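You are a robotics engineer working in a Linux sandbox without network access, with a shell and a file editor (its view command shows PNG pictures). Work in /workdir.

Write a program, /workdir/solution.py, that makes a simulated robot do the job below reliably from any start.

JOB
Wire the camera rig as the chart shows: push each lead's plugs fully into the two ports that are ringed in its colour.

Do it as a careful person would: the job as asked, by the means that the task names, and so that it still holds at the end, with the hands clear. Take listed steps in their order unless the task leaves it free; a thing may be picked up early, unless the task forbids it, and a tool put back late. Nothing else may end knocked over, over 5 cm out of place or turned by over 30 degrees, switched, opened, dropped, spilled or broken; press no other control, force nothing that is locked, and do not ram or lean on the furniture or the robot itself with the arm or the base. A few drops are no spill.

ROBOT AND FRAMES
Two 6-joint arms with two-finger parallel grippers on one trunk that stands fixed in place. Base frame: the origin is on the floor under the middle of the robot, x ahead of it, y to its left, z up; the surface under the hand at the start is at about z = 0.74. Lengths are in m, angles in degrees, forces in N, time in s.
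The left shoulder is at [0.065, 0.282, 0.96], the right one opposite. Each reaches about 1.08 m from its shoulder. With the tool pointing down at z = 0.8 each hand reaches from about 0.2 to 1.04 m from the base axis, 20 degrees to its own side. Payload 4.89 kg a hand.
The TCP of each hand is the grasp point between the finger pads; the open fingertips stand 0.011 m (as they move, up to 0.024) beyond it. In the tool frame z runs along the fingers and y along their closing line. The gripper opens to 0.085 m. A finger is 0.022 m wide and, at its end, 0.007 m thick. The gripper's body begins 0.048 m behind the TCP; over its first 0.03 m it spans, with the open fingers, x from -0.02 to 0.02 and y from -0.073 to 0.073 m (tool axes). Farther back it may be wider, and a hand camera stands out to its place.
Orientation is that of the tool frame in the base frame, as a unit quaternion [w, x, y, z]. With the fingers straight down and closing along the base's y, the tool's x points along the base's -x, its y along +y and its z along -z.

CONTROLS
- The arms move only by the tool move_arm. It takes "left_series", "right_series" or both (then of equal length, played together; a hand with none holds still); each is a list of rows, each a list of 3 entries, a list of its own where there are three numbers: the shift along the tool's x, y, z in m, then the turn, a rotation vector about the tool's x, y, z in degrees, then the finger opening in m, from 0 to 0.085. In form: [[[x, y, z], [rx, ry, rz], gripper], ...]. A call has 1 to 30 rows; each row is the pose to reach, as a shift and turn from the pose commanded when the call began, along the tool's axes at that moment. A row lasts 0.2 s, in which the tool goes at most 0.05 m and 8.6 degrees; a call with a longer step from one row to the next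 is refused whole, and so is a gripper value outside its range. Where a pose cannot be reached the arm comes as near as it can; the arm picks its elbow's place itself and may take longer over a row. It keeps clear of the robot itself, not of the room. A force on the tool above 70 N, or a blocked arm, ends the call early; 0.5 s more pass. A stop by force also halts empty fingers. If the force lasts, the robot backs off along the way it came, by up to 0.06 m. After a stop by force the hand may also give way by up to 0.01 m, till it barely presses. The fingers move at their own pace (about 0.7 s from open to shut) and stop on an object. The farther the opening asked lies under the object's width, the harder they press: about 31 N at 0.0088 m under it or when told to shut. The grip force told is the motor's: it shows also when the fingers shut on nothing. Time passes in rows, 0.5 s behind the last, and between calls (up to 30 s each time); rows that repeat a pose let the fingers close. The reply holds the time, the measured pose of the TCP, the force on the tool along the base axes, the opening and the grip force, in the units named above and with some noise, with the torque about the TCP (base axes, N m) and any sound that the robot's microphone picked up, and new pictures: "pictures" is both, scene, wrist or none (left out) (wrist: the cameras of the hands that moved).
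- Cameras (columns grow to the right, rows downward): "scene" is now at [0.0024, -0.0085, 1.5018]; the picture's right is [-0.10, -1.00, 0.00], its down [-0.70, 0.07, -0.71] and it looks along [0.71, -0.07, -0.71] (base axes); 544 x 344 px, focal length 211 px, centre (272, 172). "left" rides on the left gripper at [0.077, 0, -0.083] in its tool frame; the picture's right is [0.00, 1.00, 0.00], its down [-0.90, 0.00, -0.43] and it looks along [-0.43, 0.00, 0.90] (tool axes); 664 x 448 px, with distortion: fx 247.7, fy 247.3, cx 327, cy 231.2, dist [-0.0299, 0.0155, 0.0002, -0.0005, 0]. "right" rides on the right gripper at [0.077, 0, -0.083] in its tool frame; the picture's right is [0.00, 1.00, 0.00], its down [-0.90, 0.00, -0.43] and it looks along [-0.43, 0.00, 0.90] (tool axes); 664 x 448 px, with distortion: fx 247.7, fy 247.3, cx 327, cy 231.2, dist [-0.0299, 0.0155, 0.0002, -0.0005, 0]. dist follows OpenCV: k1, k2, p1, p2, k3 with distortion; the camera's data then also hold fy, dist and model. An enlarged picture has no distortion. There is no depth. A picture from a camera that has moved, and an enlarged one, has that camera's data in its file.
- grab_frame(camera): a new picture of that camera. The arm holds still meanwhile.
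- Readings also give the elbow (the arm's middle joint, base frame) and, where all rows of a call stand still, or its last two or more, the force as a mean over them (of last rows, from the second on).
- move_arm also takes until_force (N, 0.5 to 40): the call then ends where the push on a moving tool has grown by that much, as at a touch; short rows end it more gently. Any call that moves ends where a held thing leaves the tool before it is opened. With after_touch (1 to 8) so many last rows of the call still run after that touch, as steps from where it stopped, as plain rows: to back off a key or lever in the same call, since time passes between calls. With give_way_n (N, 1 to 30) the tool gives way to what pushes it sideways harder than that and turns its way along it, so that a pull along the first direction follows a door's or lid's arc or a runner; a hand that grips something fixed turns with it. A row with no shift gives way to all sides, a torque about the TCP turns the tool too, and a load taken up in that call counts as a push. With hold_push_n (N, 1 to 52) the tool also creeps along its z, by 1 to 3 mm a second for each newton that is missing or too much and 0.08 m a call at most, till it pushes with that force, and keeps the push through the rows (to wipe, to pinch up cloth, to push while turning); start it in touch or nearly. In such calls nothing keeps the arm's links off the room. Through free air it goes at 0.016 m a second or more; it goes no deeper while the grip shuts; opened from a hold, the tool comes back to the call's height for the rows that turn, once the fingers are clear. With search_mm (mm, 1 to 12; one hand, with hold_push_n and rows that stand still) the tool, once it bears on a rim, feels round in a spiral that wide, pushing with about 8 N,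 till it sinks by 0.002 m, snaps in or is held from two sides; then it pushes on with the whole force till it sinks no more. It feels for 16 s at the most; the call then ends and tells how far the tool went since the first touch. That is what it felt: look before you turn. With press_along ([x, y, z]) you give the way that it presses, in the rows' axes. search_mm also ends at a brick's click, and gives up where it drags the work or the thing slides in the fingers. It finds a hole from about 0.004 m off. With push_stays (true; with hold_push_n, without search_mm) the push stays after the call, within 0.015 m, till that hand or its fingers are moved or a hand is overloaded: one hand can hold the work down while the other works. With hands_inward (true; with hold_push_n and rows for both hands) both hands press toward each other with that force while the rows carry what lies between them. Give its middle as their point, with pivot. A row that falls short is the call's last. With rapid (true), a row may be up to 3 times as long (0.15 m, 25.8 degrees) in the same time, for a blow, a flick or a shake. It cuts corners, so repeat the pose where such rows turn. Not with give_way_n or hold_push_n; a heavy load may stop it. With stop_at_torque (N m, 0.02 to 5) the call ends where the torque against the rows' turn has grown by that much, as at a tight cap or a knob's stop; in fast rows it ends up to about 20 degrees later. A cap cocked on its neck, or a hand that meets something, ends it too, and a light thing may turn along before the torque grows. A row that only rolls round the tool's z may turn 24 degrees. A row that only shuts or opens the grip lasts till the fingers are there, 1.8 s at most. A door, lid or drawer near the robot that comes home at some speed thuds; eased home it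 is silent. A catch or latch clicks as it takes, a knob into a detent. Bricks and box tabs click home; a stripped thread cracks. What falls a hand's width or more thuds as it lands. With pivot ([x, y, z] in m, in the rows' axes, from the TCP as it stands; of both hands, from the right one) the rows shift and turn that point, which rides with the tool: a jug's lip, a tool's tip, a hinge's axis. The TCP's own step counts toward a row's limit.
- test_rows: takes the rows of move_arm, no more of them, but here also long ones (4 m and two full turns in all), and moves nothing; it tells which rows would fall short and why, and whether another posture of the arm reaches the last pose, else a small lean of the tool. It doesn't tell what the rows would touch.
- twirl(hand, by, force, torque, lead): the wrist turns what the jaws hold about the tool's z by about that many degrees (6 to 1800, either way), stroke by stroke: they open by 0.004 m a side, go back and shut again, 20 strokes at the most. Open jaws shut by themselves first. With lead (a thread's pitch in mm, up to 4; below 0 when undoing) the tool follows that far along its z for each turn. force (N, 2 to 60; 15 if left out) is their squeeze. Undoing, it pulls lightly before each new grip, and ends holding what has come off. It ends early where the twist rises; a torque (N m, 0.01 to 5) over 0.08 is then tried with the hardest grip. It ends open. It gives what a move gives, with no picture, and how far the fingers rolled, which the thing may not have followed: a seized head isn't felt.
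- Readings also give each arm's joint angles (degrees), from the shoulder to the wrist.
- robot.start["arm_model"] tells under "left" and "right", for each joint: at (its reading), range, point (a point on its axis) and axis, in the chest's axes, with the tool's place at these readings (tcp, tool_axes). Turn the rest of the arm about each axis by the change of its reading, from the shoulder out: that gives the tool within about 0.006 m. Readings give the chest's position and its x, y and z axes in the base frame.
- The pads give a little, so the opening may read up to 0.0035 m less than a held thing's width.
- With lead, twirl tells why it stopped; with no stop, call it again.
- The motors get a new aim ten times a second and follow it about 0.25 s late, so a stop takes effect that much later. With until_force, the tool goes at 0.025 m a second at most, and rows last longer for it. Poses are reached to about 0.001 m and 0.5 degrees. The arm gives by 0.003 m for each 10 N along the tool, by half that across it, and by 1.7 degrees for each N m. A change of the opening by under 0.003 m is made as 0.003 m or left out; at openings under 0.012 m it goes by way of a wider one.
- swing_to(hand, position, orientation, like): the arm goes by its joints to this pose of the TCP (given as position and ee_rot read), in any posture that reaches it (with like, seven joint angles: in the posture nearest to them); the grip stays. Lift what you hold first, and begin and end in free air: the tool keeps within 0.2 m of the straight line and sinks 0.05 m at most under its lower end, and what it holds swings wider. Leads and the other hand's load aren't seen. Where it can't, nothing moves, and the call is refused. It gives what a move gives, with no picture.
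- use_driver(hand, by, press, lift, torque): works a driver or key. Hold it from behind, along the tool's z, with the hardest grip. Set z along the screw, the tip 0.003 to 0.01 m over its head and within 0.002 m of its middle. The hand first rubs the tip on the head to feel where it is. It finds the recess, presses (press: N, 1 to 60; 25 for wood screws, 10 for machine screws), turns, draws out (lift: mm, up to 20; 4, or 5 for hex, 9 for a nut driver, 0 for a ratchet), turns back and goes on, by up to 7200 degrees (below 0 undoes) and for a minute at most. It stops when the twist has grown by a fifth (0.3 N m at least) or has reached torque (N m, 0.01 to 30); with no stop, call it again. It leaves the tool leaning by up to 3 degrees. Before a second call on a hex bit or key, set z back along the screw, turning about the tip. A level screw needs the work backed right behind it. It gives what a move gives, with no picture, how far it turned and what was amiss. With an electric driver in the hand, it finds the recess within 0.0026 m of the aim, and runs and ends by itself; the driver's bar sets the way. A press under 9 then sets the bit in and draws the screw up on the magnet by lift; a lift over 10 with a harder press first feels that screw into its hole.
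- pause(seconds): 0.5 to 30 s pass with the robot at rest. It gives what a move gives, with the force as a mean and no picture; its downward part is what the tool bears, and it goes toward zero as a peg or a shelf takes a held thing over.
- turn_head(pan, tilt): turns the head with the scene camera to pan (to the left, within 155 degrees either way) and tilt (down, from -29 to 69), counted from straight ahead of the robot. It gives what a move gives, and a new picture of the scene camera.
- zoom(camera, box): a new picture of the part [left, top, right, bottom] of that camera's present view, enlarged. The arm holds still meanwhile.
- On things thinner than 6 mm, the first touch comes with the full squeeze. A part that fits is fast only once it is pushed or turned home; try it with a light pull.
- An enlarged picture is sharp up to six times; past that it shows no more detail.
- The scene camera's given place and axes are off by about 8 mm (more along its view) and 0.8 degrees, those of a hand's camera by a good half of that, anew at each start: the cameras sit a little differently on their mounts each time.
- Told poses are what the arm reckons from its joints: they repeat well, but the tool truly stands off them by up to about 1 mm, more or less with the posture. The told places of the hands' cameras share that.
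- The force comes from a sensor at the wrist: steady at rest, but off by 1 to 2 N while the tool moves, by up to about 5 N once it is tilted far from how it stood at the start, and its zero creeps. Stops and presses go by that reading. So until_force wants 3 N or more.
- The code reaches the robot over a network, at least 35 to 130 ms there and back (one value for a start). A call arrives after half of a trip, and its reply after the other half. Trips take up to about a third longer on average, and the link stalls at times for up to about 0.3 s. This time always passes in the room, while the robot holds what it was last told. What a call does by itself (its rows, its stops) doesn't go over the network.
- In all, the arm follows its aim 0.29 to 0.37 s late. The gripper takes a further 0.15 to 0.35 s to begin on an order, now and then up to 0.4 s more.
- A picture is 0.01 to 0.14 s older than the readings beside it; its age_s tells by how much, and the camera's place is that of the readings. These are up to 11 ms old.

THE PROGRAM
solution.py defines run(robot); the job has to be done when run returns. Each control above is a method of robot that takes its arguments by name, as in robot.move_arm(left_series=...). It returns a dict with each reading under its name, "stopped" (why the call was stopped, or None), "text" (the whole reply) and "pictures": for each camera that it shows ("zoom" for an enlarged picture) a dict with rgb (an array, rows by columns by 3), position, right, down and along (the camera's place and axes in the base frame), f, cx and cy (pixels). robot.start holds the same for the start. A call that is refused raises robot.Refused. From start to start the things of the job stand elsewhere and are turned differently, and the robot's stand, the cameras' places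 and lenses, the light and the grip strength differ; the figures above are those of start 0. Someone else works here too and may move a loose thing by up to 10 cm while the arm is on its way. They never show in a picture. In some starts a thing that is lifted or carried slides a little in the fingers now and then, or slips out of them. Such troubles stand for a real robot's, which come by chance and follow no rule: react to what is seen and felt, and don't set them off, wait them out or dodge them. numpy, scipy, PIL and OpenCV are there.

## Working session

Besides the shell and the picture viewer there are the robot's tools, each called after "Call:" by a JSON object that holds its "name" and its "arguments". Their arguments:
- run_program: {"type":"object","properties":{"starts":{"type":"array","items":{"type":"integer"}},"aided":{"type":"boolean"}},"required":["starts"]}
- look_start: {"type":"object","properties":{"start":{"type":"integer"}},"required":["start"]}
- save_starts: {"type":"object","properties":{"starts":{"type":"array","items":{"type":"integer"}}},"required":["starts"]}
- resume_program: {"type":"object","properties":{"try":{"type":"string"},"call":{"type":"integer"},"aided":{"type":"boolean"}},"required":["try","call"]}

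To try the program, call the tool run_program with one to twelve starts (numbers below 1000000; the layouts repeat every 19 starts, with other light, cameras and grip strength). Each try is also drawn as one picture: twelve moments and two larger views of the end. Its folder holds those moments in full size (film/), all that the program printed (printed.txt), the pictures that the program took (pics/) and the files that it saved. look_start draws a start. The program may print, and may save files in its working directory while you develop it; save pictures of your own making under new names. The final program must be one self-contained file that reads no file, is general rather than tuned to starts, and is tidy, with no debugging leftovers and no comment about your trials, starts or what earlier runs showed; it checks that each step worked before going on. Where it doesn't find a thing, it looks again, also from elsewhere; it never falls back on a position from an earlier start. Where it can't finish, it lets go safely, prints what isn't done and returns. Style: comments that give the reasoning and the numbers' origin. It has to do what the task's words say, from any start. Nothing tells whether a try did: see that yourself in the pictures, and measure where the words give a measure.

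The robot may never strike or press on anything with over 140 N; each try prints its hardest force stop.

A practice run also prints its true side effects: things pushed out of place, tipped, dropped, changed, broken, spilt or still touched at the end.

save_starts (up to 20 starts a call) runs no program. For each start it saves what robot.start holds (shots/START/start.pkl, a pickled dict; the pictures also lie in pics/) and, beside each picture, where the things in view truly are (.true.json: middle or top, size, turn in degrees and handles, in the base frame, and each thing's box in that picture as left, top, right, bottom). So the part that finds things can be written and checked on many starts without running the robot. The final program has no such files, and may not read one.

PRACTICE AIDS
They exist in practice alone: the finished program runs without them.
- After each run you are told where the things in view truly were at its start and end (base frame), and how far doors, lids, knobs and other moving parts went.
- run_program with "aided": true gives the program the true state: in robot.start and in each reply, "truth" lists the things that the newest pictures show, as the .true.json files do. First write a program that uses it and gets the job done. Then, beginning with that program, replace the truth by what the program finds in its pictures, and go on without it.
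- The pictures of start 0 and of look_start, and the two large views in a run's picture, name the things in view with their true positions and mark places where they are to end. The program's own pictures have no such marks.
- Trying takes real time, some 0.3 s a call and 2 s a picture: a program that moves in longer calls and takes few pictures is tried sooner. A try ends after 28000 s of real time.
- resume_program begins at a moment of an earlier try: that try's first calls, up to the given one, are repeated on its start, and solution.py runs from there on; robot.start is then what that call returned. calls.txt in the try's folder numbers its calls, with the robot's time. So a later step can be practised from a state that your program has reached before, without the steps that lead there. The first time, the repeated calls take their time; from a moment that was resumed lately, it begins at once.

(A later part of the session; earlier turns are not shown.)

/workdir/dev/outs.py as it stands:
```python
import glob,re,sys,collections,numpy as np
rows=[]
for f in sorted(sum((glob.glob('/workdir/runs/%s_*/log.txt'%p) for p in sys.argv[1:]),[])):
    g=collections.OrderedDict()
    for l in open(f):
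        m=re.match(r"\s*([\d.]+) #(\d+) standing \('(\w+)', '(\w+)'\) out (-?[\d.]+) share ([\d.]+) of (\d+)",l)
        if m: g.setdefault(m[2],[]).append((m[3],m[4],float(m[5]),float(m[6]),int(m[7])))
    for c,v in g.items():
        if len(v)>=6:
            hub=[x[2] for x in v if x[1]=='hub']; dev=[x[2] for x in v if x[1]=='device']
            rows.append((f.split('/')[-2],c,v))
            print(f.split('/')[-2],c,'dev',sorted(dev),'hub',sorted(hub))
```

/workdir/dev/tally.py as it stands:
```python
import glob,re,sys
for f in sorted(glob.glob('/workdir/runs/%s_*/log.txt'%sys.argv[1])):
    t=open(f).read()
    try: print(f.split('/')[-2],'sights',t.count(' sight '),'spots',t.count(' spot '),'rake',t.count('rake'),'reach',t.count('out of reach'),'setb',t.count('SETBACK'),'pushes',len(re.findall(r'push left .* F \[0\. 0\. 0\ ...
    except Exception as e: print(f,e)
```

Call:
{"name": "run_program", "arguments": {"starts": [2072,2073,2074,2075,2076,2077,2078,2079,2080,2081,2082,2083]}}

```text
start 2072: the program ran to its end; ended at 699 s after 432 calls; force stops 0; side effects: none; picture: runs/052_start2072/film.png
truly, at the start (base frame, m): blue lead middle [0.717, 0.361, 0.746]; blue plug middle [0.6, 0.382, 0.75], turned -91.0 degrees; blue plug middle [0.599, 0.342, 0.75], turned -91.0 degrees; yellow lead middle [0.716, 0.279, 0.746]; yellow plug middle [0.596, 0.3, 0.75], turned -91.0 degrees; yellow plug middle [0.596, 0.26, 0.75], turned -91.0 degrees; purple lead middle [0.715, 0.197, 0.746]; purple plug middle [0.598, 0.218, 0.75], turned -91.0 degrees; purple plug middle [0.597, 0.178, 0.75], turned -91.0 degrees; red lead middle [0.712, -0.289, 0.746]; red plug middle [0.594, -0.271, 0.75], turned -89.0 degrees; red plug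 middle [0.595, -0.311, 0.75], turned -89.0 degrees; orange lead middle [0.714, -0.371, 0.746]; orange plug middle [0.593, -0.353, 0.75], turned -89.0 degrees; orange plug middle [0.594, -0.393, 0.75], turned -89.0 degrees; green lead middle [0.715, -0.453, 0.746]
truly, at the end (base frame, m): blue lead middle [0.741, 0.081, 0.891]; blue plug middle [0.675, 0.072, 0.795], turned 89.0 degrees; blue plug middle [0.79, 0.094, 0.807], turned -91.0 degrees; yellow lead middle [0.714, 0.061, 0.859]; yellow plug middle [0.671, -0.016, 0.792], turned -157.0 degrees; yellow plug middle [0.788, 0.05, 0.804], turned -88.0 degrees; purple lead middle [0.736, 0.002, 0.864]; purple plug middle [0.668, -0.104, 0.794], turned -163.0 degrees; purple plug middle [0.786, -0.01, 0.812], turned -92.0 degrees; red lead middle [0.771, -0.158, 0.854]; red plug middle [0.783, -0.074, 0.8], turned -93.0 degrees; red plug middle [0.667, -0.148, 0.794], turned -20.0 degrees; orange lead middle [0.731, -0.151, 0.817]; orange plug middle [0.781, -0.134, 0.804], turned -95.0 degrees; orange plug middle [0.67, -0.06, 0.792], turned -29.0 degrees; green lead middle [0.739, -0.089, 0.812]
ALL HOME

start 2073: the program ran to its end; ended at 1168 s after 699 calls; force stops 0; side effects: none; picture: runs/052_start2073/film.png
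truly, at the start (base frame, m): blue lead middle [0.81, 0.463, 0.746]; blue plug middle [0.692, 0.475, 0.75], turned -86.0 degrees; blue plug middle [0.694, 0.435, 0.75], turned -86.0 degrees; yellow lead middle [0.816, 0.381, 0.746]; yellow plug middle [0.695, 0.393, 0.75], turned -86.0 degrees; yellow plug middle [0.698, 0.353, 0.75], turned -86.0 degrees; purple lead middle [0.822, 0.3, 0.746]; purple plug middle [0.703, 0.311, 0.75], turned -86.0 degrees; purple plug middle [0.706, 0.271, 0.75], turned -86.0 degrees; red lead middle [0.823, -0.2, 0.746]; red plug middle [0.705, -0.18, 0.75], turned -90.0 degrees; red plug middle [0.705, -0.22, 0.75], turned -90.0 degrees; orange lead middle [0.823, -0.282, 0.746]; orange plug middle [0.703, -0.262, 0.75], turned -90.0 degrees; orange plug middle [0.703, -0.302, 0.75], turned -90.0 degrees; green lead middle [0.822, -0.364, 0.746]
truly, at the end (base frame, m): blue lead middle [0.804, 0.124, 0.891]; blue plug middle [0.742, 0.155, 0.795], turned -98.0 degrees; blue plug middle [0.858, 0.166, 0.807], turned -96.0 degrees; yellow lead middle [0.801, 0.149, 0.829]; yellow plug middle [0.731, 0.068, 0.792], turned -164.0 degrees; yellow plug middle [0.853, 0.123, 0.804], turned -95.0 degrees; purple lead middle [0.78, 0.08, 0.867]; purple plug middle [0.719, -0.018, 0.795], turned -165.0 degrees; purple plug middle [0.845, 0.063, 0.812], turned -94.0 degrees; red lead middle [0.804, -0.077, 0.855]; red plug middle [0.837, 0.0, 0.8], turned -99.0 degrees; red plug middle [0.713, -0.063, 0.795], turned -28.0 degrees; orange lead middle [0.778, -0.046, 0.831]; orange plug middle [0.829, -0.06, 0.804], turned -100.0 degrees; orange plug middle [0.725, 0.024, 0.792], turned -37.0 degrees; green lead middle [0.752, -0.019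, 0.821]
the device's green plug: as the plug is held, the hand cannot bring it to the port
ALL HOME

start 2074: the program ran to its end; ended at 742 s after 452 calls; force stops 0; side effects: none; picture: runs/052_start2074/film.png
truly, at the start (base frame, m): blue lead middle [0.808, 0.427, 0.746]; blue plug middle [0.691, 0.449, 0.75], turned -91.0 degrees; blue plug middle [0.691, 0.409, 0.75], turned -91.0 degrees; yellow lead middle [0.807, 0.345, 0.746]; yellow plug middle [0.688, 0.367, 0.75], turned -91.0 degrees; yellow plug middle [0.687, 0.327, 0.75], turned -91.0 degrees; purple lead middle [0.806, 0.263, 0.746]; purple plug middle [0.689, 0.285, 0.75], turned -91.0 degrees; purple plug middle [0.688, 0.245, 0.75], turned -91.0 degrees; red lead middle [0.802, -0.252, 0.746]; red plug middle [0.686, -0.224, 0.75], turned -94.0 degrees; red plug middle [0.684, -0.264, 0.75], turned -94.0 degrees; orange lead middle [0.797, -0.333, 0.746]; orange plug middle [0.679, -0.306, 0.75], turned -94.0 degrees; orange plug middle [0.676, -0.346, 0.75], turned -94.0 degrees; green lead middle [0.791, -0.416, 0.746]
truly, at the end (base frame, m): blue lead middle [0.828, 0.188, 0.821]; blue plug middle [0.754, 0.111, 0.795], turned -89.0 degrees; blue plug middle [0.868, 0.138, 0.807], turned -88.0 degrees; yellow lead middle [0.815, 0.115, 0.849]; yellow plug middle [0.755, 0.023, 0.792], turned -164.0 degrees; yellow plug middle [0.869, 0.094, 0.804], turned -88.0 degrees; purple lead middle [0.8, 0.035, 0.864]; purple plug middle [0.755, -0.065, 0.794], turned -158.0 degrees; purple plug middle [0.869, 0.034, 0.812], turned -89.0 degrees; red lead middle [0.859, -0.115, 0.856]; red plug middle [0.869, -0.03, 0.8], turned -89.0 degrees; red plug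 middle [0.756, -0.109, 0.794], turned -19.0 degrees; orange lead middle [0.82, -0.111, 0.82]; orange plug middle [0.87, -0.09, 0.804], turned -91.0 degrees; orange plug middle [0.755, -0.021, 0.792], turned -28.0 degrees; green lead middle [0.825, -0.048, 0.812]
ALL HOME

start 2075: the program ran to its end; ended at 667 s after 422 calls; force stops 0; side effects: none; picture: runs/052_start2075/film.png
truly, at the start (base frame, m): blue lead middle [0.714, 0.364, 0.746]; blue plug middle [0.598, 0.391, 0.75], turned -93.0 degrees; blue plug middle [0.596, 0.351, 0.75], turned -93.0 degrees; yellow lead middle [0.709, 0.282, 0.746]; yellow plug middle [0.591, 0.309, 0.75], turned -93.0 degrees; yellow plug middle [0.589, 0.269, 0.75], turned -93.0 degrees; purple lead middle [0.705, 0.2, 0.746]; purple plug middle [0.588, 0.227, 0.75], turned -93.0 degrees; purple plug middle [0.586, 0.187, 0.75], turned -93.0 degrees; red lead middle [0.702, -0.302, 0.746]; red plug middle [0.585, -0.281, 0.75], turned -90.0 degrees; red plug middle [0.585, -0.321, 0.75], turned -90.0 degrees; orange lead middle [0.702, -0.384, 0.746]; orange plug middle [0.582, -0.363, 0.75], turned -90.0 degrees; orange plug middle [0.582, -0.403, 0.75], turned -90.0 degrees; green lead middle [0.701, -0.466, 0.746]
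truly, at the end (base frame, m): blue lead middle [0.728, 0.033, 0.896]; blue plug middle [0.66, 0.05, 0.795], turned -88.0 degrees; blue plug middle [0.773, 0.08, 0.807], turned -86.0 degrees; yellow lead middle [0.719, 0.054, 0.831]; yellow plug middle [0.663, -0.038, 0.792], turned -152.0 degrees; yellow plug middle [0.775, 0.036, 0.804], turned -86.0 degrees; purple lead middle [0.72, -0.023, 0.87]; purple plug middle [0.666, -0.126, 0.794], turned -165.0 degrees; purple plug middle [0.777, -0.024, 0.812], turned -86.0 degrees; red lead middle [0.771, -0.173, 0.854]; red plug middle [0.779, -0.088, 0.8], turned -87.0 degrees; red plug middle [0.668, -0.17, 0.794], turned -21.0 degrees; orange lead middle [0.732, -0.168, 0.818]; orange plug middle [0.781, -0.148, 0.804], turned -92.0 degrees; orange plug middle [0.665, -0.082, 0.792], turned -19.0 degrees; green lead middle [0.737, -0.109, 0.813]
ALL HOME

start 2076: the program ran to its end; ended at 697 s after 438 calls; force stops 0; side effects: none; picture: runs/052_start2076/film.png
truly, at the start (base frame, m): blue lead middle [0.759, 0.471, 0.746]; blue plug middle [0.64, 0.483, 0.75], turned -86.0 degrees; blue plug middle [0.643, 0.443, 0.75], turned -86.0 degrees; yellow lead middle [0.765, 0.39, 0.746]; yellow plug middle [0.644, 0.401, 0.75], turned -86.0 degrees; yellow plug middle [0.647, 0.361, 0.75], turned -86.0 degrees; purple lead middle [0.772, 0.308, 0.746]; purple plug middle [0.653, 0.319, 0.75], turned -86.0 degrees; purple plug middle [0.656, 0.279, 0.75], turned -86.0 degrees; red lead middle [0.782, -0.194, 0.746]; red plug middle [0.665, -0.17, 0.75], turned -92.0 degrees; red plug middle [0.663, -0.21, 0.75], turned -92.0 degrees; orange lead middle [0.778, -0.276, 0.746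]; orange plug middle [0.659, -0.252, 0.75], turned -92.0 degrees; orange plug middle [0.658, -0.292, 0.75], turned -92.0 degrees; green lead middle [0.775, -0.359, 0.746]
truly, at the end (base frame, m): blue lead middle [0.786, 0.214, 0.807]; blue plug middle [0.703, 0.165, 0.795], turned 92.0 degrees; blue plug middle [0.817, 0.191, 0.807], turned -88.0 degrees; yellow lead middle [0.756, 0.169, 0.845]; yellow plug middle [0.703, 0.077, 0.793], turned -166.0 degrees; yellow plug middle [0.817, 0.147, 0.804], turned -86.0 degrees; purple lead middle [0.745, 0.089, 0.866]; purple plug middle [0.703, -0.011, 0.794], turned -151.0 degrees; purple plug middle [0.817, 0.087, 0.812], turned -88.0 degrees; red lead middle [0.806, -0.062, 0.856]; red plug middle [0.817, 0.023, 0.8], turned -89.0 degrees; red plug middle [0.703, -0.055, 0.794], turned -18.0 degrees; orange lead middle [0.766, -0.057, 0.82]; orange plug middle [0.817, -0.037, 0.804], turned -94.0 degrees; orange plug middle [0.703, 0.033, 0.792], turned -28.0 degrees; green lead middle [0.754, 0.014, 0.877]
ALL HOME

start 2077: the program ran to its end; ended at 650 s after 433 calls; force stops 0; side effects: none; picture: runs/052_start2077/film.png
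truly, at the start (base frame, m): blue lead middle [0.676, 0.502, 0.746]; blue plug middle [0.56, 0.523, 0.75], turned -91.0 degrees; blue plug middle [0.559, 0.483, 0.75], turned -91.0 degrees; yellow lead middle [0.676, 0.42, 0.746]; yellow plug middle [0.556, 0.441, 0.75], turned -91.0 degrees; yellow plug middle [0.556, 0.401, 0.75], turned -91.0 degrees; purple lead middle [0.675, 0.338, 0.746]; purple plug middle [0.558, 0.359, 0.75], turned -91.0 degrees; purple plug middle [0.557, 0.319, 0.75], turned -91.0 degrees; red lead middle [0.652, -0.145, 0.746]; red plug middle [0.534, -0.124, 0.75], turned -91.0 degrees; red plug middle [0.534, -0.164, 0.75], turned -91.0 degrees; orange lead middle [0.651, -0.227, 0.746]; orange plug middle [0.531, -0.206, 0.75], turned -91.0 degrees; orange plug middle [0.53, -0.246, 0.75], turned -91.0 degrees; green lead middle [0.649, -0.309, 0.746]
truly, at the end (base frame, m): blue lead middle [0.67, 0.237, 0.886]; blue plug middle [0.6, 0.21, 0.795], turned -92.0 degrees; blue plug middle [0.714, 0.235, 0.807], turned -90.0 degrees; yellow lead middle [0.656, 0.213, 0.858]; yellow plug middle [0.599, 0.123, 0.792], turned -158.0 degrees; yellow plug middle [0.713, 0.191, 0.804], turned -88.0 degrees; purple lead middle [0.664, 0.147, 0.852]; purple plug middle [0.597, 0.035, 0.794], turned -162.0 degrees; purple plug middle [0.713, 0.131, 0.812], turned -90.0 degrees; red lead middle [0.7, -0.018, 0.853]; red plug middle [0.712, 0.067, 0.8], turned -94.0 degrees; red plug middle [0.597, -0.009, 0.794], turned -24.0 degrees; orange lead middle [0.66, -0.012, 0.816]; orange plug middle [0.711, 0.007, 0.804], turned -91.0 degrees; orange plug middle [0.598, 0.078, 0.792], turned -31.0 degrees; green lead middle [0.668, 0.048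, 0.813]
ALL HOME

start 2078: the program ran to its end; ended at 721 s after 453 calls; force stops 0; side effects: none; picture: runs/052_start2078/film.png
truly, at the start (base frame, m): blue lead middle [0.756, 0.375, 0.746]; blue plug middle [0.639, 0.395, 0.75], turned -90.0 degrees; blue plug middle [0.639, 0.355, 0.75], turned -90.0 degrees; yellow lead middle [0.757, 0.293, 0.746]; yellow plug middle [0.637, 0.313, 0.75], turned -90.0 degrees; yellow plug middle [0.637, 0.273, 0.75], turned -90.0 degrees; purple lead middle [0.757, 0.211, 0.746]; purple plug middle [0.639, 0.231, 0.75], turned -90.0 degrees; purple plug middle [0.639, 0.191, 0.75], turned -90.0 degrees; red lead middle [0.763, -0.288, 0.746]; red plug middle [0.644, -0.273, 0.75], turned -88.0 degrees; red plug middle [0.646, -0.313, 0.75], turned -88.0 degrees; orange lead middle [0.766, -0.37, 0.746]; orange plug middle [0.646, -0.355, 0.75], turned -88.0 degrees; orange plug middle [0.647, -0.395, 0.75], turned -88.0 degrees; green lead middle [0.77, -0.452, 0.746]
truly, at the end (base frame, m): blue lead middle [0.745, 0.057, 0.902]; blue plug middle [0.683, 0.065, 0.795], turned -92.0 degrees; blue plug middle [0.797, 0.087, 0.807], turned -90.0 degrees; yellow lead middle [0.732, 0.054, 0.861]; yellow plug middle [0.68, -0.023, 0.792], turned -159.0 degrees; yellow plug middle [0.796, 0.043, 0.804], turned -89.0 degrees; purple lead middle [0.742, -0.005, 0.868]; purple plug middle [0.676, -0.111, 0.794], turned -162.0 degrees; purple plug middle [0.794, -0.017, 0.812], turned -90.0 degrees; red lead middle [0.779, -0.165, 0.852]; red plug middle [0.792, -0.081, 0.8], turned -94.0 degrees; red plug middle [0.675, -0.155, 0.794], turned -18.0 degrees; orange lead middle [0.742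, -0.156, 0.816]; orange plug middle [0.789, -0.141, 0.804], turned -92.0 degrees; orange plug middle [0.678, -0.067, 0.792], turned -18.0 degrees; green lead middle [0.747, -0.077, 0.877]
ALL HOME

start 2079: the program ran to its end; ended at 745 s after 469 calls; force stops 0; side effects: none; picture: runs/052_start2079/film.png
truly, at the start (base frame, m): blue lead middle [0.792, 0.47, 0.746]; blue plug middle [0.674, 0.485, 0.75], turned -87.0 degrees; blue plug middle [0.676, 0.445, 0.75], turned -87.0 degrees; yellow lead middle [0.796, 0.389, 0.746]; yellow plug middle [0.675, 0.403, 0.75], turned -87.0 degrees; yellow plug middle [0.677, 0.363, 0.75], turned -87.0 degrees; purple lead middle [0.8, 0.307, 0.746]; purple plug middle [0.681, 0.321, 0.75], turned -87.0 degrees; purple plug middle [0.683, 0.281, 0.75], turned -87.0 degrees; red lead middle [0.812, -0.184, 0.746]; red plug middle [0.694, -0.171, 0.75], turned -87.0 degrees; red plug middle [0.696, -0.211, 0.75], turned -87.0 degrees; orange lead middle [0.817, -0.266, 0.746]; orange plug middle [0.696, -0.253, 0.75], turned -87.0 degrees; orange plug middle [0.699, -0.293, 0.75], turned -87.0 degrees; green lead middle [0.822, -0.348, 0.746]
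truly, at the end (base frame, m): blue lead middle [0.845, 0.179, 0.897]; blue plug middle [0.786, 0.173, 0.795], turned 91.0 degrees; blue plug middle [0.9, 0.199, 0.807], turned -88.0 degrees; yellow lead middle [0.821, 0.16, 0.864]; yellow plug middle [0.786, 0.084, 0.792], turned -144.0 degrees; yellow plug middle [0.9, 0.155, 0.804], turned -88.0 degrees; purple lead middle [0.845, 0.104, 0.869]; purple plug middle [0.787, -0.003, 0.794], turned -160.0 degrees; purple plug middle [0.9, 0.095, 0.812], turned -86.0 degrees; red lead middle [0.882, -0.056, 0.808]; red plug middle [0.901, 0.031, 0.8], turned -91.0 degrees; red plug middle [0.787, -0.048, 0.794], turned -37.0 degrees; orange lead middle [0.865, -0.048, 0.826]; orange plug middle [0.901, -0.029, 0.804], turned -94.0 degrees; orange plug middle [0.787, 0.04, 0.792], turned -20.0 degrees; green lead middle [0.857, 0.014, 0.812]
ALL HOME

start 2080: the program ran to its end; ended at 712 s after 490 calls; force stops 0; side effects: none; picture: runs/052_start2080/film.png
truly, at the start (base frame, m): blue lead middle [0.812, 0.432, 0.746]; blue plug middle [0.694, 0.446, 0.75], turned -87.0 degrees; blue plug middle [0.696, 0.406, 0.75], turned -87.0 degrees; yellow lead middle [0.817, 0.351, 0.746]; yellow plug middle [0.696, 0.364, 0.75], turned -87.0 degrees; yellow plug middle [0.698, 0.324, 0.75], turned -87.0 degrees; purple lead middle [0.821, 0.269, 0.746]; purple plug middle [0.702, 0.282, 0.75], turned -87.0 degrees; purple plug middle [0.705, 0.242, 0.75], turned -87.0 degrees; red lead middle [0.812, -0.257, 0.746]; red plug middle [0.694, -0.236, 0.75], turned -90.0 degrees; red plug middle [0.694, -0.276, 0.75], turned -91.0 degrees; orange lead middle [0.811, -0.339, 0.746]; orange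 plug middle [0.692, -0.318, 0.75], turned -90.0 degrees; orange plug middle [0.691, -0.358, 0.75], turned -91.0 degrees; green lead middle [0.81, -0.421, 0.746]
truly, at the end (base frame, m): blue lead middle [0.862, 0.121, 0.892]; blue plug middle [0.792, 0.11, 0.795], turned 89.0 degrees; blue plug middle [0.906, 0.132, 0.807], turned -91.0 degrees; yellow lead middle [0.826, 0.1, 0.862]; yellow plug middle [0.788, 0.023, 0.792], turned -158.0 degrees; yellow plug middle [0.905, 0.088, 0.804], turned -88.0 degrees; purple lead middle [0.849, 0.042, 0.867]; purple plug middle [0.785, -0.065, 0.794], turned -147.0 degrees; purple plug middle [0.902, 0.028, 0.812], turned -88.0 degrees; red lead middle [0.874, -0.122, 0.812]; red plug middle [0.9, -0.036, 0.8], turned -92.0 degrees; red plug middle [0.783, -0.109, 0.794], turned -34.0 degrees; orange lead middle [0.855, -0.118, 0.831]; orange plug middle [0.898, -0.096, 0.804], turned -95.0 degrees; orange plug middle [0.787, -0.022, 0.792], turned -35.0 degrees; green lead middle [0.841, -0.04, 0.876]
ALL HOME

start 2081: the program ran to its end; ended at 718 s after 479 calls; force stops 0; side effects: none; picture: runs/052_start2081/film.png
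truly, at the start (base frame, m): blue lead middle [0.7, 0.382, 0.746]; blue plug middle [0.583, 0.4, 0.75], turned -89.0 degrees; blue plug middle [0.583, 0.36, 0.75], turned -89.0 degrees; yellow lead middle [0.702, 0.3, 0.746]; yellow plug middle [0.582, 0.318, 0.75], turned -89.0 degrees; yellow plug middle [0.582, 0.278, 0.75], turned -89.0 degrees; purple lead middle [0.704, 0.218, 0.746]; purple plug middle [0.585, 0.236, 0.75], turned -89.0 degrees; purple plug middle [0.586, 0.196, 0.75], turned -89.0 degrees; red lead middle [0.717, -0.293, 0.746]; red plug middle [0.599, -0.273, 0.75], turned -90.0 degrees; red plug middle [0.599, -0.313, 0.75], turned -90.0 degrees; orange lead middle [0.717, -0.375, 0.746]; orange plug middle [0.597, -0.355, 0.75], turned -90.0 degrees; orange plug middle [0.597, -0.395, 0.75], turned -90.0 degrees; green lead middle [0.717, -0.457, 0.746]
truly, at the end (base frame, m): blue lead middle [0.775, 0.097, 0.806]; blue plug middle [0.691, 0.048, 0.795], turned 90.0 degrees; blue plug middle [0.805, 0.072, 0.807], turned -89.0 degrees; yellow lead middle [0.748, 0.053, 0.845]; yellow plug middle [0.69, -0.04, 0.792], turned -165.0 degrees; yellow plug middle [0.805, 0.028, 0.804], turned -87.0 degrees; purple lead middle [0.733, -0.03, 0.862]; purple plug middle [0.688, -0.128, 0.794], turned -168.0 degrees; purple plug middle [0.804, -0.032, 0.812], turned -89.0 degrees; red lead middle [0.791, -0.181, 0.855]; red plug middle [0.803, -0.096, 0.8], turned -93.0 degrees; red plug middle [0.688, -0.172, 0.794], turned -22.0 degrees; orange lead middle [0.752, -0.175, 0.82]; orange plug middle [0.802, -0.156, 0.804], turned -94.0 degrees; orange plug middle [0.689, -0.084, 0.792], turned -23.0 degrees; green lead middle [0.759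, -0.114, 0.813]
the hub's purple plug: the fingers met something over the plug
ALL HOME

start 2082: the program ran to its end; ended at 738 s after 469 calls; force stops 0; side effects: none; picture: runs/052_start2082/film.png
truly, at the start (base frame, m): blue lead middle [0.749, 0.365, 0.746]; blue plug middle [0.632, 0.383, 0.75], turned -89.0 degrees; blue plug middle [0.632, 0.343, 0.75], turned -89.0 degrees; yellow lead middle [0.751, 0.284, 0.746]; yellow plug middle [0.631, 0.301, 0.75], turned -89.0 degrees; yellow plug middle [0.632, 0.261, 0.75], turned -89.0 degrees; purple lead middle [0.753, 0.202, 0.746]; purple plug middle [0.635, 0.219, 0.75], turned -89.0 degrees; purple plug middle [0.636, 0.179, 0.75], turned -89.0 degrees; red lead middle [0.778, -0.299, 0.746]; red plug middle [0.66, -0.28, 0.75], turned -90.0 degrees; red plug middle [0.661, -0.32, 0.75], turned -90.0 degrees; orange lead middle [0.778, -0.381, 0.746]; orange plug middle [0.658, -0.362, 0.75], turned -90.0 degrees; orange plug middle [0.659, -0.402, 0.75], turned -90.0 degrees; green lead middle [0.778, -0.464, 0.746]
truly, at the end (base frame, m): blue lead middle [0.744, 0.136, 0.816]; blue plug middle [0.68, 0.052, 0.795], turned -83.0 degrees; blue plug middle [0.791, 0.09, 0.807], turned -82.0 degrees; yellow lead middle [0.74, 0.064, 0.848]; yellow plug middle [0.69, -0.036, 0.792], turned -144.0 degrees; yellow plug middle [0.796, 0.046, 0.804], turned -80.0 degrees; purple lead middle [0.734, -0.019, 0.865]; purple plug middle [0.7, -0.123, 0.794], turned -156.0 degrees; purple plug middle [0.802, -0.013, 0.812], turned -81.0 degrees; red lead middle [0.807, -0.163, 0.855]; red plug middle [0.809, -0.077, 0.8], turned -83.0 degrees; red plug middle [0.704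, -0.167, 0.794], turned -14.0 degrees; orange lead middle [0.768, -0.162, 0.819]; orange plug middle [0.816, -0.136, 0.804], turned -85.0 degrees; orange plug middle [0.695, -0.079, 0.792], turned -21.0 degrees; green lead middle [0.768, -0.098, 0.812]
ALL HOME

start 2083: the program ran to its end; ended at 668 s after 452 calls; force stops 0; side effects: none; picture: runs/052_start2083/film.png
truly, at the start (base frame, m): blue lead middle [0.759, 0.515, 0.746]; blue plug middle [0.641, 0.531, 0.75], turned -88.0 degrees; blue plug middle [0.642, 0.491, 0.75], turned -88.0 degrees; yellow lead middle [0.762, 0.433, 0.746]; yellow plug middle [0.642, 0.449, 0.75], turned -88.0 degrees; yellow plug middle [0.643, 0.409, 0.75], turned -88.0 degrees; purple lead middle [0.765, 0.351, 0.746]; purple plug middle [0.647, 0.367, 0.75], turned -88.0 degrees; purple plug middle [0.648, 0.327, 0.75], turned -88.0 degrees; red lead middle [0.759, -0.143, 0.746]; red plug middle [0.641, -0.13, 0.75], turned -87.0 degrees; red plug middle [0.643, -0.17, 0.75], turned -87.0 degrees; orange lead middle [0.764, -0.225, 0.746]; orange plug middle [0.643, -0.212, 0.75], turned -87.0 degrees; orange plug middle [0.646, -0.252, 0.75], turned -87.0 degrees; green lead middle [0.769, -0.307, 0.746]
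truly, at the end (base frame, m): blue lead middle [0.82, 0.225, 0.894]; blue plug middle [0.757, 0.22, 0.795], turned 89.0 degrees; blue plug middle [0.871, 0.241, 0.807], turned -91.0 degrees; yellow lead middle [0.793, 0.207, 0.862]; yellow plug middle [0.753, 0.132, 0.792], turned -171.0 degrees; yellow plug middle [0.87, 0.197, 0.804], turned -87.0 degrees; purple lead middle [0.815, 0.149, 0.866]; purple plug middle [0.75, 0.044, 0.794], turned -160.0 degrees; purple plug middle [0.867, 0.138, 0.812], turned -94.0 degrees; red lead middle [0.85, -0.01, 0.857]; red plug middle [0.865, 0.074, 0.8], turned -93.0 degrees; red plug middle [0.748, 0.0, 0.794], turned -18.0 degrees; orange lead middle [0.811, -0.006, 0.822]; orange plug middle [0.862, 0.014, 0.804], turned -95.0 degrees; orange plug middle [0.751, 0.088, 0.792], turned -38.0 degrees; green lead middle [0.821, 0.059, 0.812]
ALL HOME
```

```bash
cd /workdir; python3 dev/tally.py 052; python3 dev/outs.py 052 | cut -c1-150; grep -v "push left\|standing\|  feel\|   call" runs/052_start2073/log.txt | cut -c1-190 | sed -n 1,140p
```

```text
052_start2072 sights 13 spots 1 rake 0 reach 0 setb 0 pushes 13 max out 0.7 min share 0.78 rig moves 2.0
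052_start2073 sights 17 spots 3 rake 0 reach 0 setb 1 pushes 14 max out 0.9 min share 0.67 rig moves 16.0
052_start2074 sights 12 spots 3 rake 0 reach 0 setb 0 pushes 12 max out 0.1 min share 0.86 rig moves 3.0
052_start2075 sights 12 spots 1 rake 0 reach 0 setb 0 pushes 12 max out 0.2 min share 0.79 rig moves 1.0
052_start2076 sights 12 spots 2 rake 0 reach 0 setb 0 pushes 12 max out 0.5 min share 0.83 rig moves 1.0
052_start2077 sights 12 spots 2 rake 0 reach 0 setb 0 pushes 12 max out 0.2 min share 0.92 rig moves 1.0
052_start2078 sights 13 spots 3 rake 0 reach 0 setb 0 pushes 12 max out 0.1 min share 0.72 rig moves 2.1
052_start2079 sights 12 spots 4 rake 0 reach 0 setb 0 pushes 12 max out 0.7 min share 0.84 rig moves 1.0
052_start2080 sights 13 spots 5 rake 0 reach 0 setb 0 pushes 12 max out 0.4 min share 0.71 rig moves 1.0
052_start2081 sights 14 spots 2 rake 0 reach 0 setb 1 pushes 14 max out 0.3 min share 0.83 rig moves 2.0
052_start2082 sights 16 spots 3 rake 0 reach 0 setb 0 pushes 13 max out 0.2 min share 0.68 rig moves 1.1
052_start2083 sights 13 spots 2 rake 0 reach 1 setb 0 pushes 13 max out 0.3 min share 0.86 rig moves 2.0
052_start2072 200 dev [-0.2, -0.1, -0.0, 0.1, 0.4, 0.5] hub []
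052_start2072 431 dev [-0.3, -0.0, 0.0, 0.0, 0.3, 0.7] hub [-0.2, 0.1, 0.1, 0.3, 0.4, 0.5]
052_start2073 201 dev [-0.8, -0.6, -0.4, -0.3, 0.0, 0.4] hub []
052_start2073 443 dev [-0.8, -0.7, -0.5, -0.3, -0.2, 0.5] hub [-0.4, -0.2, -0.2, 0.5, 0.9, 0.9]
052_start2073 463 dev [-0.9, -0.8, -0.6, -0.3, -0.3, 0.6] hub [-0.5, -0.2, -0.1, 0.5, 0.8, 1.0]
052_start2073 565 dev [-0.4, -0.3, -0.2, -0.2, -0.1, 0.9] hub [-0.2, 0.1, 0.1, 0.5, 1.0, 1.0]
052_start2073 585 dev [-0.3, -0.3, -0.1, -0.1, 0.1, 0.8] hub [-0.2, -0.0, 0.0, 0.2, 0.8, 0.9]
052_start2073 605 dev [-0.3, -0.1, 0.0, 0.0, 0.1, 1.0] hub [-0.1, -0.0, 0.1, 0.4, 0.8, 0.9]
052_start2073 638 dev [-0.4, -0.2, -0.1, 0.1, 0.2, 0.2] hub [-0.2, -0.1, -0.1, 0.5, 0.7, 0.9]
052_start2073 648 dev [-0.3, -0.1, -0.1, -0.1, -0.0, 0.8] hub [-0.1, -0.0, -0.0, 0.3, 0.8, 1.2]
052_start2073 668 dev [-0.5, -0.4, -0.3, 0.1, 0.2, 0.3] hub [-0.1, -0.1, 0.0, 0.5, 0.9, 1.0]
052_start2073 688 dev [-0.5, -0.4, -0.3, -0.0, 0.2, 0.9] hub [-0.2, -0.1, -0.0, 0.4, 0.9, 0.9]
052_start2074 201 dev [-0.5, -0.4, -0.2, -0.2, -0.1, 0.5] hub []
052_start2074 451 dev [-1.1, -0.9, -0.3, -0.2, -0.0, 0.1] hub [-0.4, -0.4, -0.4, -0.3, -0.3, -0.1]
052_start2075 201 dev [-0.5, -0.2, -0.1, -0.0, 0.1, 0.2] hub []
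052_start2075 421 dev [-0.6, -0.5, -0.0, -0.0, 0.1, 0.1] hub [-0.4, -0.3, -0.1, 0.0, 0.1, 0.2]
052_start2076 200 dev [-0.3, -0.1, -0.0, -0.0, 0.1, 0.1] hub []
052_start2076 437 dev [-0.4, -0.3, -0.1, 0.1, 0.3, 0.3] hub [-0.4, -0.2, -0.1, -0.1, 0.0, 0.5]
052_start2077 198 dev [-0.1, 0.1, 0.1, 0.1, 0.1, 0.1] hub []
052_start2077 432 dev [-0.2, -0.1, 0.1, 0.1, 0.1, 0.2] hub [-0.4, -0.2, 0.0, -0.0, 0.1, 0.1]
052_start2078 199 dev [-0.6, -0.4, 0.0, 0.1, 0.2, 0.2] hub []
052_start2078 452 dev [-0.4, -0.1, -0.0, 0.0, 0.1, 0.1] hub [-0.5, -0.5, -0.4, -0.2, -0.1, 0.1]
052_start2079 201 dev [-0.5, -0.3, -0.3, 0.0, 0.2, 0.3] hub []
052_start2079 468 dev [-0.4, -0.4, -0.1, -0.0, 0.4, 0.7] hub [-0.4, -0.1, -0.0, 0.1, 0.1, 0.1]
052_start2080 201 dev [-0.3, -0.2, -0.2, -0.1, 0.0, 0.3] hub []
052_start2080 489 dev [-0.4, -0.3, -0.2, -0.1, -0.0, 0.2] hub [-0.6, -0.1, -0.1, 0.0, 0.2, 0.4]
052_start2081 201 dev [-0.4, -0.1, -0.0, 0.3, 0.4, 0.4] hub []
052_start2081 478 dev [-0.3, -0.2, 0.1, 0.2, 0.2, 0.3] hub [-0.3, 0.0, -0.0, -0.0, 0.0, 0.1]
052_start2082 199 dev [-0.4, -0.3, -0.2, -0.2, -0.2, -0.0] hub []
052_start2082 468 dev [-0.3, -0.2, -0.2, -0.1, 0.0, 0.2] hub [-0.4, -0.2, -0.2, 0.0, -0.0, 0.2]
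052_start2083 201 dev [-0.3, -0.1, 0.0, 0.1, 0.2, 0.3] hub []
052_start2083 451 dev [-0.2, -0.1, 0.2, 0.2, 0.3, 0.3] hub [-0.3, -0.2, -0.1, -0.0, 0.1, 0.2]
   2.0 #5 first look left 12 True [1.0050442 1.        1.0155625]
  31.1 #23 calibrate [7 6 8 6 8 7 7 5 7 4 7 6] [9, 6, 12, 12, 9, 7, 11, 12] 1.0 nudges 1.0 {'left': array([-0.14, -0.66, -2.17, -0.56,  0.04,  0.52]), 'right': array([ 2.22,  1.14, -2.65, -0
  31.1 #23 rig [0.743  0.0464 0.7802] -1.73
  34.5 #25 side left 0.6153333333333336 285 1.5212116
  39.3 #28 side right 0.5680000000000003 416 0.72878927
  44.0 #32 lying purple left mid [0.7046 0.2714 0.7511] rig [-45. 224.] tail 4 pitch -0 roll 2 share 1.00
  44.0 #32 ready grasp tilt 45 back 21.0 spare 5.4 depth 0.00
  46.6 #34 lying2 purple mid [0.7045 0.2707 0.7498] rig [-45. 223.] tail 4 pitch -0 roll 0 share 0.99
  46.6 #34 ready grasp tilt 45 back 21.0 spare 5.4 depth 0.00
  51.6 #37 descent short -0.9 miss [ 0.4  0.4 -0.9] z 4.7 [1.9 0.  0.5]
  55.3 #41 find 9.3 [0. 0. 0.]
  55.3 #41 register [12] 12 rig mm/deg [-0.44 -0.23  0.02] nudges [-0.   0.4 -0.3  0.2  0.2  0.3]
  63.0 #45 register [3, 4] 7 rig mm/deg [ 0.29  0.35 -0.05] nudges [-0.4 -0.6 -0.5  0.2 -0.2 -0.1 -0.4  0.5  0.5  0.1 -0.4 -0.3]
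  63.0 #45 sight ('purple', 'device') share 1.00 moved in hand [ 1.3 -0.2 -0.3] [-0.   1.4  0. ] y -0.2 spare 5.1
  76.8 #55 DONE ('purple', 'device')
  81.8 #59 lying yellow left mid [0.6985 0.3527 0.752 ] rig [-54. 305.] tail 4 pitch 0 roll 0 share 1.00
  81.8 #59 ready grasp tilt 50 back 20.0 spare 5.1 depth 0.00
  84.5 #61 lying2 yellow mid [0.6991 0.3527 0.751 ] rig [-53. 305.] tail 4 pitch 1 roll 0 share 0.99
  84.5 #61 ready grasp tilt 50 back 20.0 spare 5.1 depth 0.00
  89.2 #64 descent short -2.2 miss [ 0.7 -0.3 -2.2] z 4.5 [1.4 0.  3.6]
  92.9 #68 find 9.1 [0. 0. 0.]
  92.9 #68 register [12] 12 rig mm/deg [-0.1  -0.29  0.07] nudges [-0.   0.4 -0.3  0.   0.1  0.1]
 100.8 #72 register [3, 3] 6 rig mm/deg [ 0.16  0.21 -0.06] nudges [-0.3  0.2 -0.6 -0.  -0.1 -0.1 -0.3 -0.   0.5  0.4 -0.3 -0.2]
 100.8 #72 sight ('yellow', 'device') share 0.91 moved in hand [-0.6 -0.1 -0.5] [-0. -0. -0.] y -0.1 spare 5.3
 115.6 #83 DONE ('yellow', 'device')
 120.6 #87 lying blue left mid [0.6935 0.4339 0.7525] rig [-61. 386.] tail 4 pitch 0 roll 4 share 1.00
 120.6 #87 ready grasp tilt 50 back 20.0 spare 5.0 depth 0.00
 123.5 #89 lying2 blue mid [0.6934 0.4346 0.7505] rig [-61. 387.] tail 4 pitch -0 roll 2 share 0.92
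 123.5 #89 ready grasp tilt 50 back 20.0 spare 5.0 depth 0.00
 128.2 #92 descent short -1.6 miss [ 0.1 -0.  -1.6] z 4.5 [2.2 0.2 2.5]
 131.9 #96 find 9.1 [0. 0. 0.]
 131.9 #96 register [12] 12 rig mm/deg [-0.12 -0.28  0.03] nudges [ 0.  -0.   0.  -0.   0.1  0.2]
 140.4 #100 register [2, 2] 4 rig mm/deg [ 0.08  0.19 -0.08] nudges [-0.2  0.1 -0.3 -0.  -0.1 -0.1 -0.1  0.4  0.2 -0.2 -0.1 -0. ]
 140.4 #100 sight ('blue', 'device') share 0.94 moved in hand [ 0.6 -0.1 -0.5] [ 0.   1.4 -0. ] y -0.1 spare 4.6
 154.1 #110 DONE ('blue', 'device')
 159.9 #114 lying red right mid [ 0.7043 -0.1796  0.7487] rig [ -31. -227.] tail -1 pitch -1 roll 0 share 1.00
 159.9 #114 ready grasp tilt 45 back 21.0 spare 5.4 depth 0.00
 162.4 #116 lying2 red mid [ 0.7037 -0.1798  0.7494] rig [ -32. -227.] tail -0 pitch -0 roll 0 share 0.98
 162.4 #116 ready grasp tilt 45 back 21.0 spare 5.4 depth 0.00
 167.1 #119 descent short -0.3 miss [ 0.1  0.1 -0.3] z 4.8 [3.6 1.7 0. ]
 170.8 #123 find 9.5 [-0.  1.  0.]
 170.8 #123 register [11] 11 rig mm/deg [-0.18 -0.4   0.12] nudges [ 0.   0.2 -0.1 -0.1 -0.  -0. ]
 178.8 #127 register [3, 3] 6 rig mm/deg [ 0.28 -0.24 -0.13] nudges [ 0.3  0.7 -0.5 -0.2  0.1  0.4  0.1  0.3  0.3 -0.1  0.2  0. ]
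 178.8 #127 sight ('red', 'device') share 1.00 moved in hand [ 1.7 -0.7 -0.9] [0.  1.2 0. ] y -0.7 spare 4.4
 192.7 #137 DONE ('red', 'device')
 197.7 #141 lying orange right mid [ 0.7036 -0.2617  0.751 ] rig [ -30. -309.] tail 0 pitch -15 roll 1 share 0.93
 197.7 #141 ready grasp tilt 50 back 20.0 spare 5.1 depth 0.00
 200.1 #143 lying2 orange mid [ 0.7038 -0.2618  0.7511] rig [ -29. -310.] tail -0 pitch -2 roll 0 share 0.98
 200.1 #143 ready grasp tilt 45 back 21.0 spare 5.4 depth 0.00
 204.7 #146 descent short -2.4 miss [-0.1  0.1 -2.4] z 4.8 [3.  1.9 0.9]
 208.6 #150 find 9.4 [0. 0. 0.]
 208.6 #150 register [12] 12 rig mm/deg [ 0.01 -0.03  0.12] nudges [ 0.   0.1 -0.1 -0.3  0.2  0.3]
 216.6 #154 register [3, 3] 6 rig mm/deg [ 0.08  0.04 -0.02] nudges [ 0.2  0.4 -0.4 -0.1  0.1  0.3  0.2  0.3  0.2 -0.1  0.2  0. ]
 216.6 #154 sight ('orange', 'device') share 0.84 moved in hand [ 0.1 -0.7 -0.2] [-0.   2.7  0. ] y -0.7 spare 4.4
 231.4 #165 DONE ('orange', 'device')
 236.7 #169 lying green right mid [ 0.7033 -0.3432  0.7524] rig [ -28. -391.] tail -0 pitch 0 roll 5 share 0.97
 236.7 #169 ready grasp tilt 50 back 20.0 spare 5.0 depth 0.00
 239.5 #171 lying2 green mid [ 0.7031 -0.344   0.7497] rig [ -28. -392.] tail 0 pitch -0 roll 2 share 0.94
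 239.5 #171 ready grasp tilt 50 back 20.0 spare 5.0 depth 0.00
 244.4 #174 descent short -0.8 miss [ 1.1 -0.5 -0.8] z 4.5 [3.8 1.6 0.4]
 248.1 #178 find 9.5 [-1. -0.  0.]
 248.1 #178 register [11] 11 rig mm/deg [ 0.77 -0.09  0.02] nudges [ 0.   0.4 -0.3 -0.   0.2  0.2]
 256.5 #182 register [2, 2] 4 rig mm/deg [-0.07 -0.37  0.01] nudges [ 0.2 -0.2 -0.4  0.1  0.1  0.1  0.3  0.5  0.2 -0.2  0.2  0.1]
 256.5 #182 sight ('green', 'device') share 0.90 moved in hand [ 1.4 -0.6 -0.7] [ 0.   0.8 -0. ] y -0.6 spare 5.3
 268.9 #191 DONE ('green', 'device')
 274.5 #194 find 10.1 [0. 0. 0.]
 274.5 #194 register [9] 9 rig mm/deg [ 0.42  0.3  -0.04] nudges [ 0.   0.3 -0.1  0.4  0.2  0.6]
 277.6 #196 find 10.4 [0. 0. 0.]
 277.6 #196 register [12] 12 rig mm/deg [-0.36 -0.04  0.01] nudges [ 0.   0.1 -0.   0.3 -0.1 -0.2]
 283.1 #199 find 9.9 [0. 0. 0.]
 283.1 #199 register [8] 8 rig mm/deg [ 0.39 -0.23 -0.  ] nudges [-0.   0.9 -0.2  0.4  0.1  0.3]
 286.0 #201 find 10.0 [0. 0. 0.]
 286.0 #201 register [11] 11 rig mm/deg [-0.36  0.14 -0.07] nudges [ 0.  -0.4  0.1 -0.4  0.   0. ]
 290.8 #204 lying green right mid [ 0.7851 -0.2966  0.7492] rig [  53. -341.] tail 40 pitch -2 roll 5 share 0.97
 290.8 #204 any grasp (0, 14, np.float64(0.0)) least depth 0.00
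 293.5 #206 lying2 green mid [ 0.7862 -0.2955  0.7478] rig [  54. -340.] tail 40 pitch -1 roll 1 share 0.97
 293.5 #206 any grasp (0, 14, np.float64(0.0)) least depth 0.00
 293.5 #206 spot mid [ 0.6927 -0.2923  0.7497] rig [ -40. -340.] tail 33 pitch -0 roll 0 15
 298.8 #209 descent short 1.3 miss [ 0.6 -0.2  1.3] z 4.6 [-0.5  0.   0.5]
 307.2 #214 put down short 2.1
 312.0 #219 lying green right mid [ 0.6913 -0.2933  0.7517] rig [ -41. -341.] tail 33 pitch -1 roll 3 share 0.97
 312.0 #219 ready grasp tilt 50 back 20.0 spare 5.0 depth 0.00
 315.1 #221 lying2 green mid [ 0.691  -0.294   0.7508] rig [ -41. -342.] tail 34 pitch -4 roll 3 share 0.90
 315.1 #221 ready grasp tilt 50 back 20.0 spare 5.0 depth 0.00
 320.5 #224 descent short -2.0 miss [-0.4  0.3 -2. ] z 4.7 [1.2 2.1 0.9]
 324.1 #228 find 9.3 [-1.  1.  0.]
 324.1 #228 register [11] 11 rig mm/deg [ 0.75 -0.4   0.09] nudges [ 0.   0.8 -0.6  0.5  0.1  0.1]
 334.4 #233 register [5, 8] 13 rig mm/deg [ 0.43 -0.24 -0.05] nudges [ 0.5  0.6 -0.5 -0.7  0.2  0.1 -0.   0.7  0.4  0.2 -0.   0. ]
 334.4 #233 sight ('green', 'hub') share 0.74 moved in hand [ 1.3 -0.5 -1.4] [ 0.   2.5 -0. ] y -0.5 spare 2.8
 336.6 #236 register [5, 8, 5] 18 rig mm/deg [-0.06 -0.1   0.01] nudges [ 0.5  0.6 -0.7 -0.7  0.3  0.1 -0.2  0.3  0.   0.2 -0.  -0.   0.5  0.5
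  0.2 -0.1  0.1  0.1]
 336.6 #236 sight ('green', 'hub') share 1.67 moved in hand [ 1.3 -0.5 -1.4] [0.  2.4 0. ] y -0.5 spare 2.8
 350.3 #246 DONE ('green', 'hub')
 356.7 #250 lying blue left mid [0.7905 0.39   0.7515] rig [ 37. 345.] tail -42 pitch -1 roll 5 share 1.00
 356.7 #250 any grasp (0, 14, np.float64(0.0)) least depth 0.00
 359.4 #252 lying2 blue mid [0.7918 0.3899 0.7494] rig [ 39. 345.] tail -42 pitch -1 roll 1 share 0.99
 359.4 #252 any grasp (0, 14, np.float64(0.0)) least depth 0.00
 359.4 #252 spot mid [0.7133 0.3874 0.7497] rig [-40. 340.] tail -36 pitch -0 roll 0 15
 364.9 #255 descent short -0.2 miss [ 0.3 -0.1 -0.2] z 4.8 [-0.6 -0.1  1.1]
 372.9 #260 put down short 3.4
 377.4 #265 lying blue left mid [0.7344 0.3735 0.7525] rig [-18. 327.] tail -26 pitch -0 roll 3 share 1.00
 377.4 #265 ready grasp tilt 45 back 20.0 spare 4.4 depth 0.03
 380.2 #267 lying2 blue mid [0.7348 0.374  0.7501] rig [-18. 327.] tail -26 pitch -1 roll 1 share 0.99
 380.2 #267 ready grasp tilt 45 back 20.0 spare 4.4 depth 0.00
 385.1 #270 descent short -1.3 miss [ 0.2 -0.3 -1.3] z 4.5 [ 1.6 -0.4  0.2]
 388.9 #274 find 7.8 [0. 0. 0.]
 388.9 #274 register [9] 9 rig mm/deg [-0.35 -0.14 -0.04] nudges [-0.   0.1 -0.   0.1  0.6  0.8]
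 414.4 #285 register [3, 2] 5 rig mm/deg [ 0.28 -0.11 -0.01] nudges [-0.2  0.5 -0.4 -0.1 -0.1  0.  -0.1  0.4  0.2 -0.2 -0.  -0.1]
 414.4 #285 sight ('blue', 'hub') share 1.00 moved in hand [ 1.1 -0.1 -0.7] [ 0.   1.7 -0. ] y -0.1 spare 3.4
 426.7 #294 DONE ('blue', 'hub')
 431.5 #298 lying yellow left mid [0.7646 0.3421 0.7515] rig [ 13. 296.] tail -39 pitch -2 roll 0 share 1.00
 431.5 #298 ready grasp tilt 45 back 21.0 spare 5.4 depth 0.00
 434.4 #300 lying2 yellow mid [0.765  0.3421 0.7512] rig [ 13. 296.] tail -38 pitch -1 roll 0 share 0.95
 434.4 #300 ready grasp tilt 40 back 21.0 spare 4.9 depth 0.00
 439.1 #303 descent short -2.6 miss [ 0.3 -0.1 -2.6] z 4.6 [0.5 0.  0.9]
 442.7 #307 find 7.8 [-1. -1.  0.]
 442.7 #307 register [8] 8 rig mm/deg [ 0.55  1.12 -0.01] nudges [-0.   0.1 -0.1 -0.3  0.9  1.3]
 470.7 #318 register [5, 5] 10 rig mm/deg [ 0.42 -0.19  0.  ] nudges [-0.7 -0.  -0.9  0.  -0.4  0.2 -0.5  0.4  0.9 -0.  -0.1 -0.1]
 470.7 #318 sight ('yellow', 'hub') share 0.92 moved in hand [ 0.2 -0.3 -0.3] [-0.   2.4  0. ] y -0.3 spare 4.6
 485.6 #329 DONE ('yellow', 'hub')
 491.4 #333 lying orange right mid [ 0.7671 -0.2536  0.7518] rig [  33. -299.] tail 38 pitch -1 roll 0 share 1.00
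 491.4 #333 ready grasp tilt 40 back 20.0 spare 3.9 depth 0.00
 494.2 #335 lying2 orange mid [ 0.7678 -0.2537  0.751 ] rig [  34. -299.] tail 38 pitch -1 roll 0 share 0.96
 494.2 #335 ready grasp tilt 40 back 21.0 spare 4.9 depth 0.00
 499.1 #338 descent short -2.1 miss [-0.4 -0.4 -2.1] z 4.9 [0.6 1.7 2.5]
 502.9 #342 find 8.2 [-1.  1.  0.]
 502.9 #342 register [9] 9 rig mm/deg [ 0.32 -0.11  0.07] nudges [ 0.   0.4 -0.3  0.7  0.   0. ]
 531.5 #353 register [6, 6] 12 rig mm/deg [ 0.75 -0.51 -0.04] nudges [ 0.4  0.5 -0.6 -0.5  0.9  0.1  0.2  0.4  0.5  0.2 -0.6  0.1]
 531.5 #353 sight ('orange', 'hub') share 1.00 moved in hand [-0.1 -0.5 -0.6] [0.  1.8 0. ] y -0.5 spare 3.4
 546.5 #364 DONE ('orange', 'hub')
 552.3 #368 lying purple left mid [0.7506 0.2788 0.7508] rig [  1. 232.] tail -35 pitch -6 roll 0 share 0.96
 552.3 #368 ready grasp tilt 45 back 21.0 spare 5.4 depth 0.00
 555.2 #370 lying2 purple mid [0.7501 0.2796 0.7513] rig [  0. 233.] tail -35 pitch -6 roll 0 share 0.95
 555.2 #370 ready grasp tilt 50 back 18.0 spare 3.1 depth 0.00
 559.9 #373 descent short -2.8 miss [-0.3  0.1 -2.8] z 4.7 [ 1.3 -0.3 -0.1]
 563.8 #377 find 7.3 [-1. -1.  0.]
 563.8 #377 register [9] 9 rig mm/deg [ 0.6   1.18 -0.01] nudges [-0.  -0.1  0.1 -0.7  1.3  1.9]
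 592.1 #388 register [5, 7] 12 rig mm/deg [ 0.4  -0.31  0.03] nudges [-0.   0.2 -0.6  0.6 -0.4  0.7 -0.4  0.5  0.1  0.1  0.3 -0.2]
 592.1 #388 sight ('purple', 'hub') share 0.68 moved in hand [ 1.4  0.  -1.1] [-0.   3.5 -0. ] y 0.0 spare 0.8
 594.2 #391 register [5, 7, 5] 17 rig mm/deg [ 0.05 -0.16 -0.03] nudges [-0.5  0.2 -0.6  0.4 -0.5  0.7 -0.  -0.1  0.1  0.  -0.2 -0.1 -0.4  0.3
```

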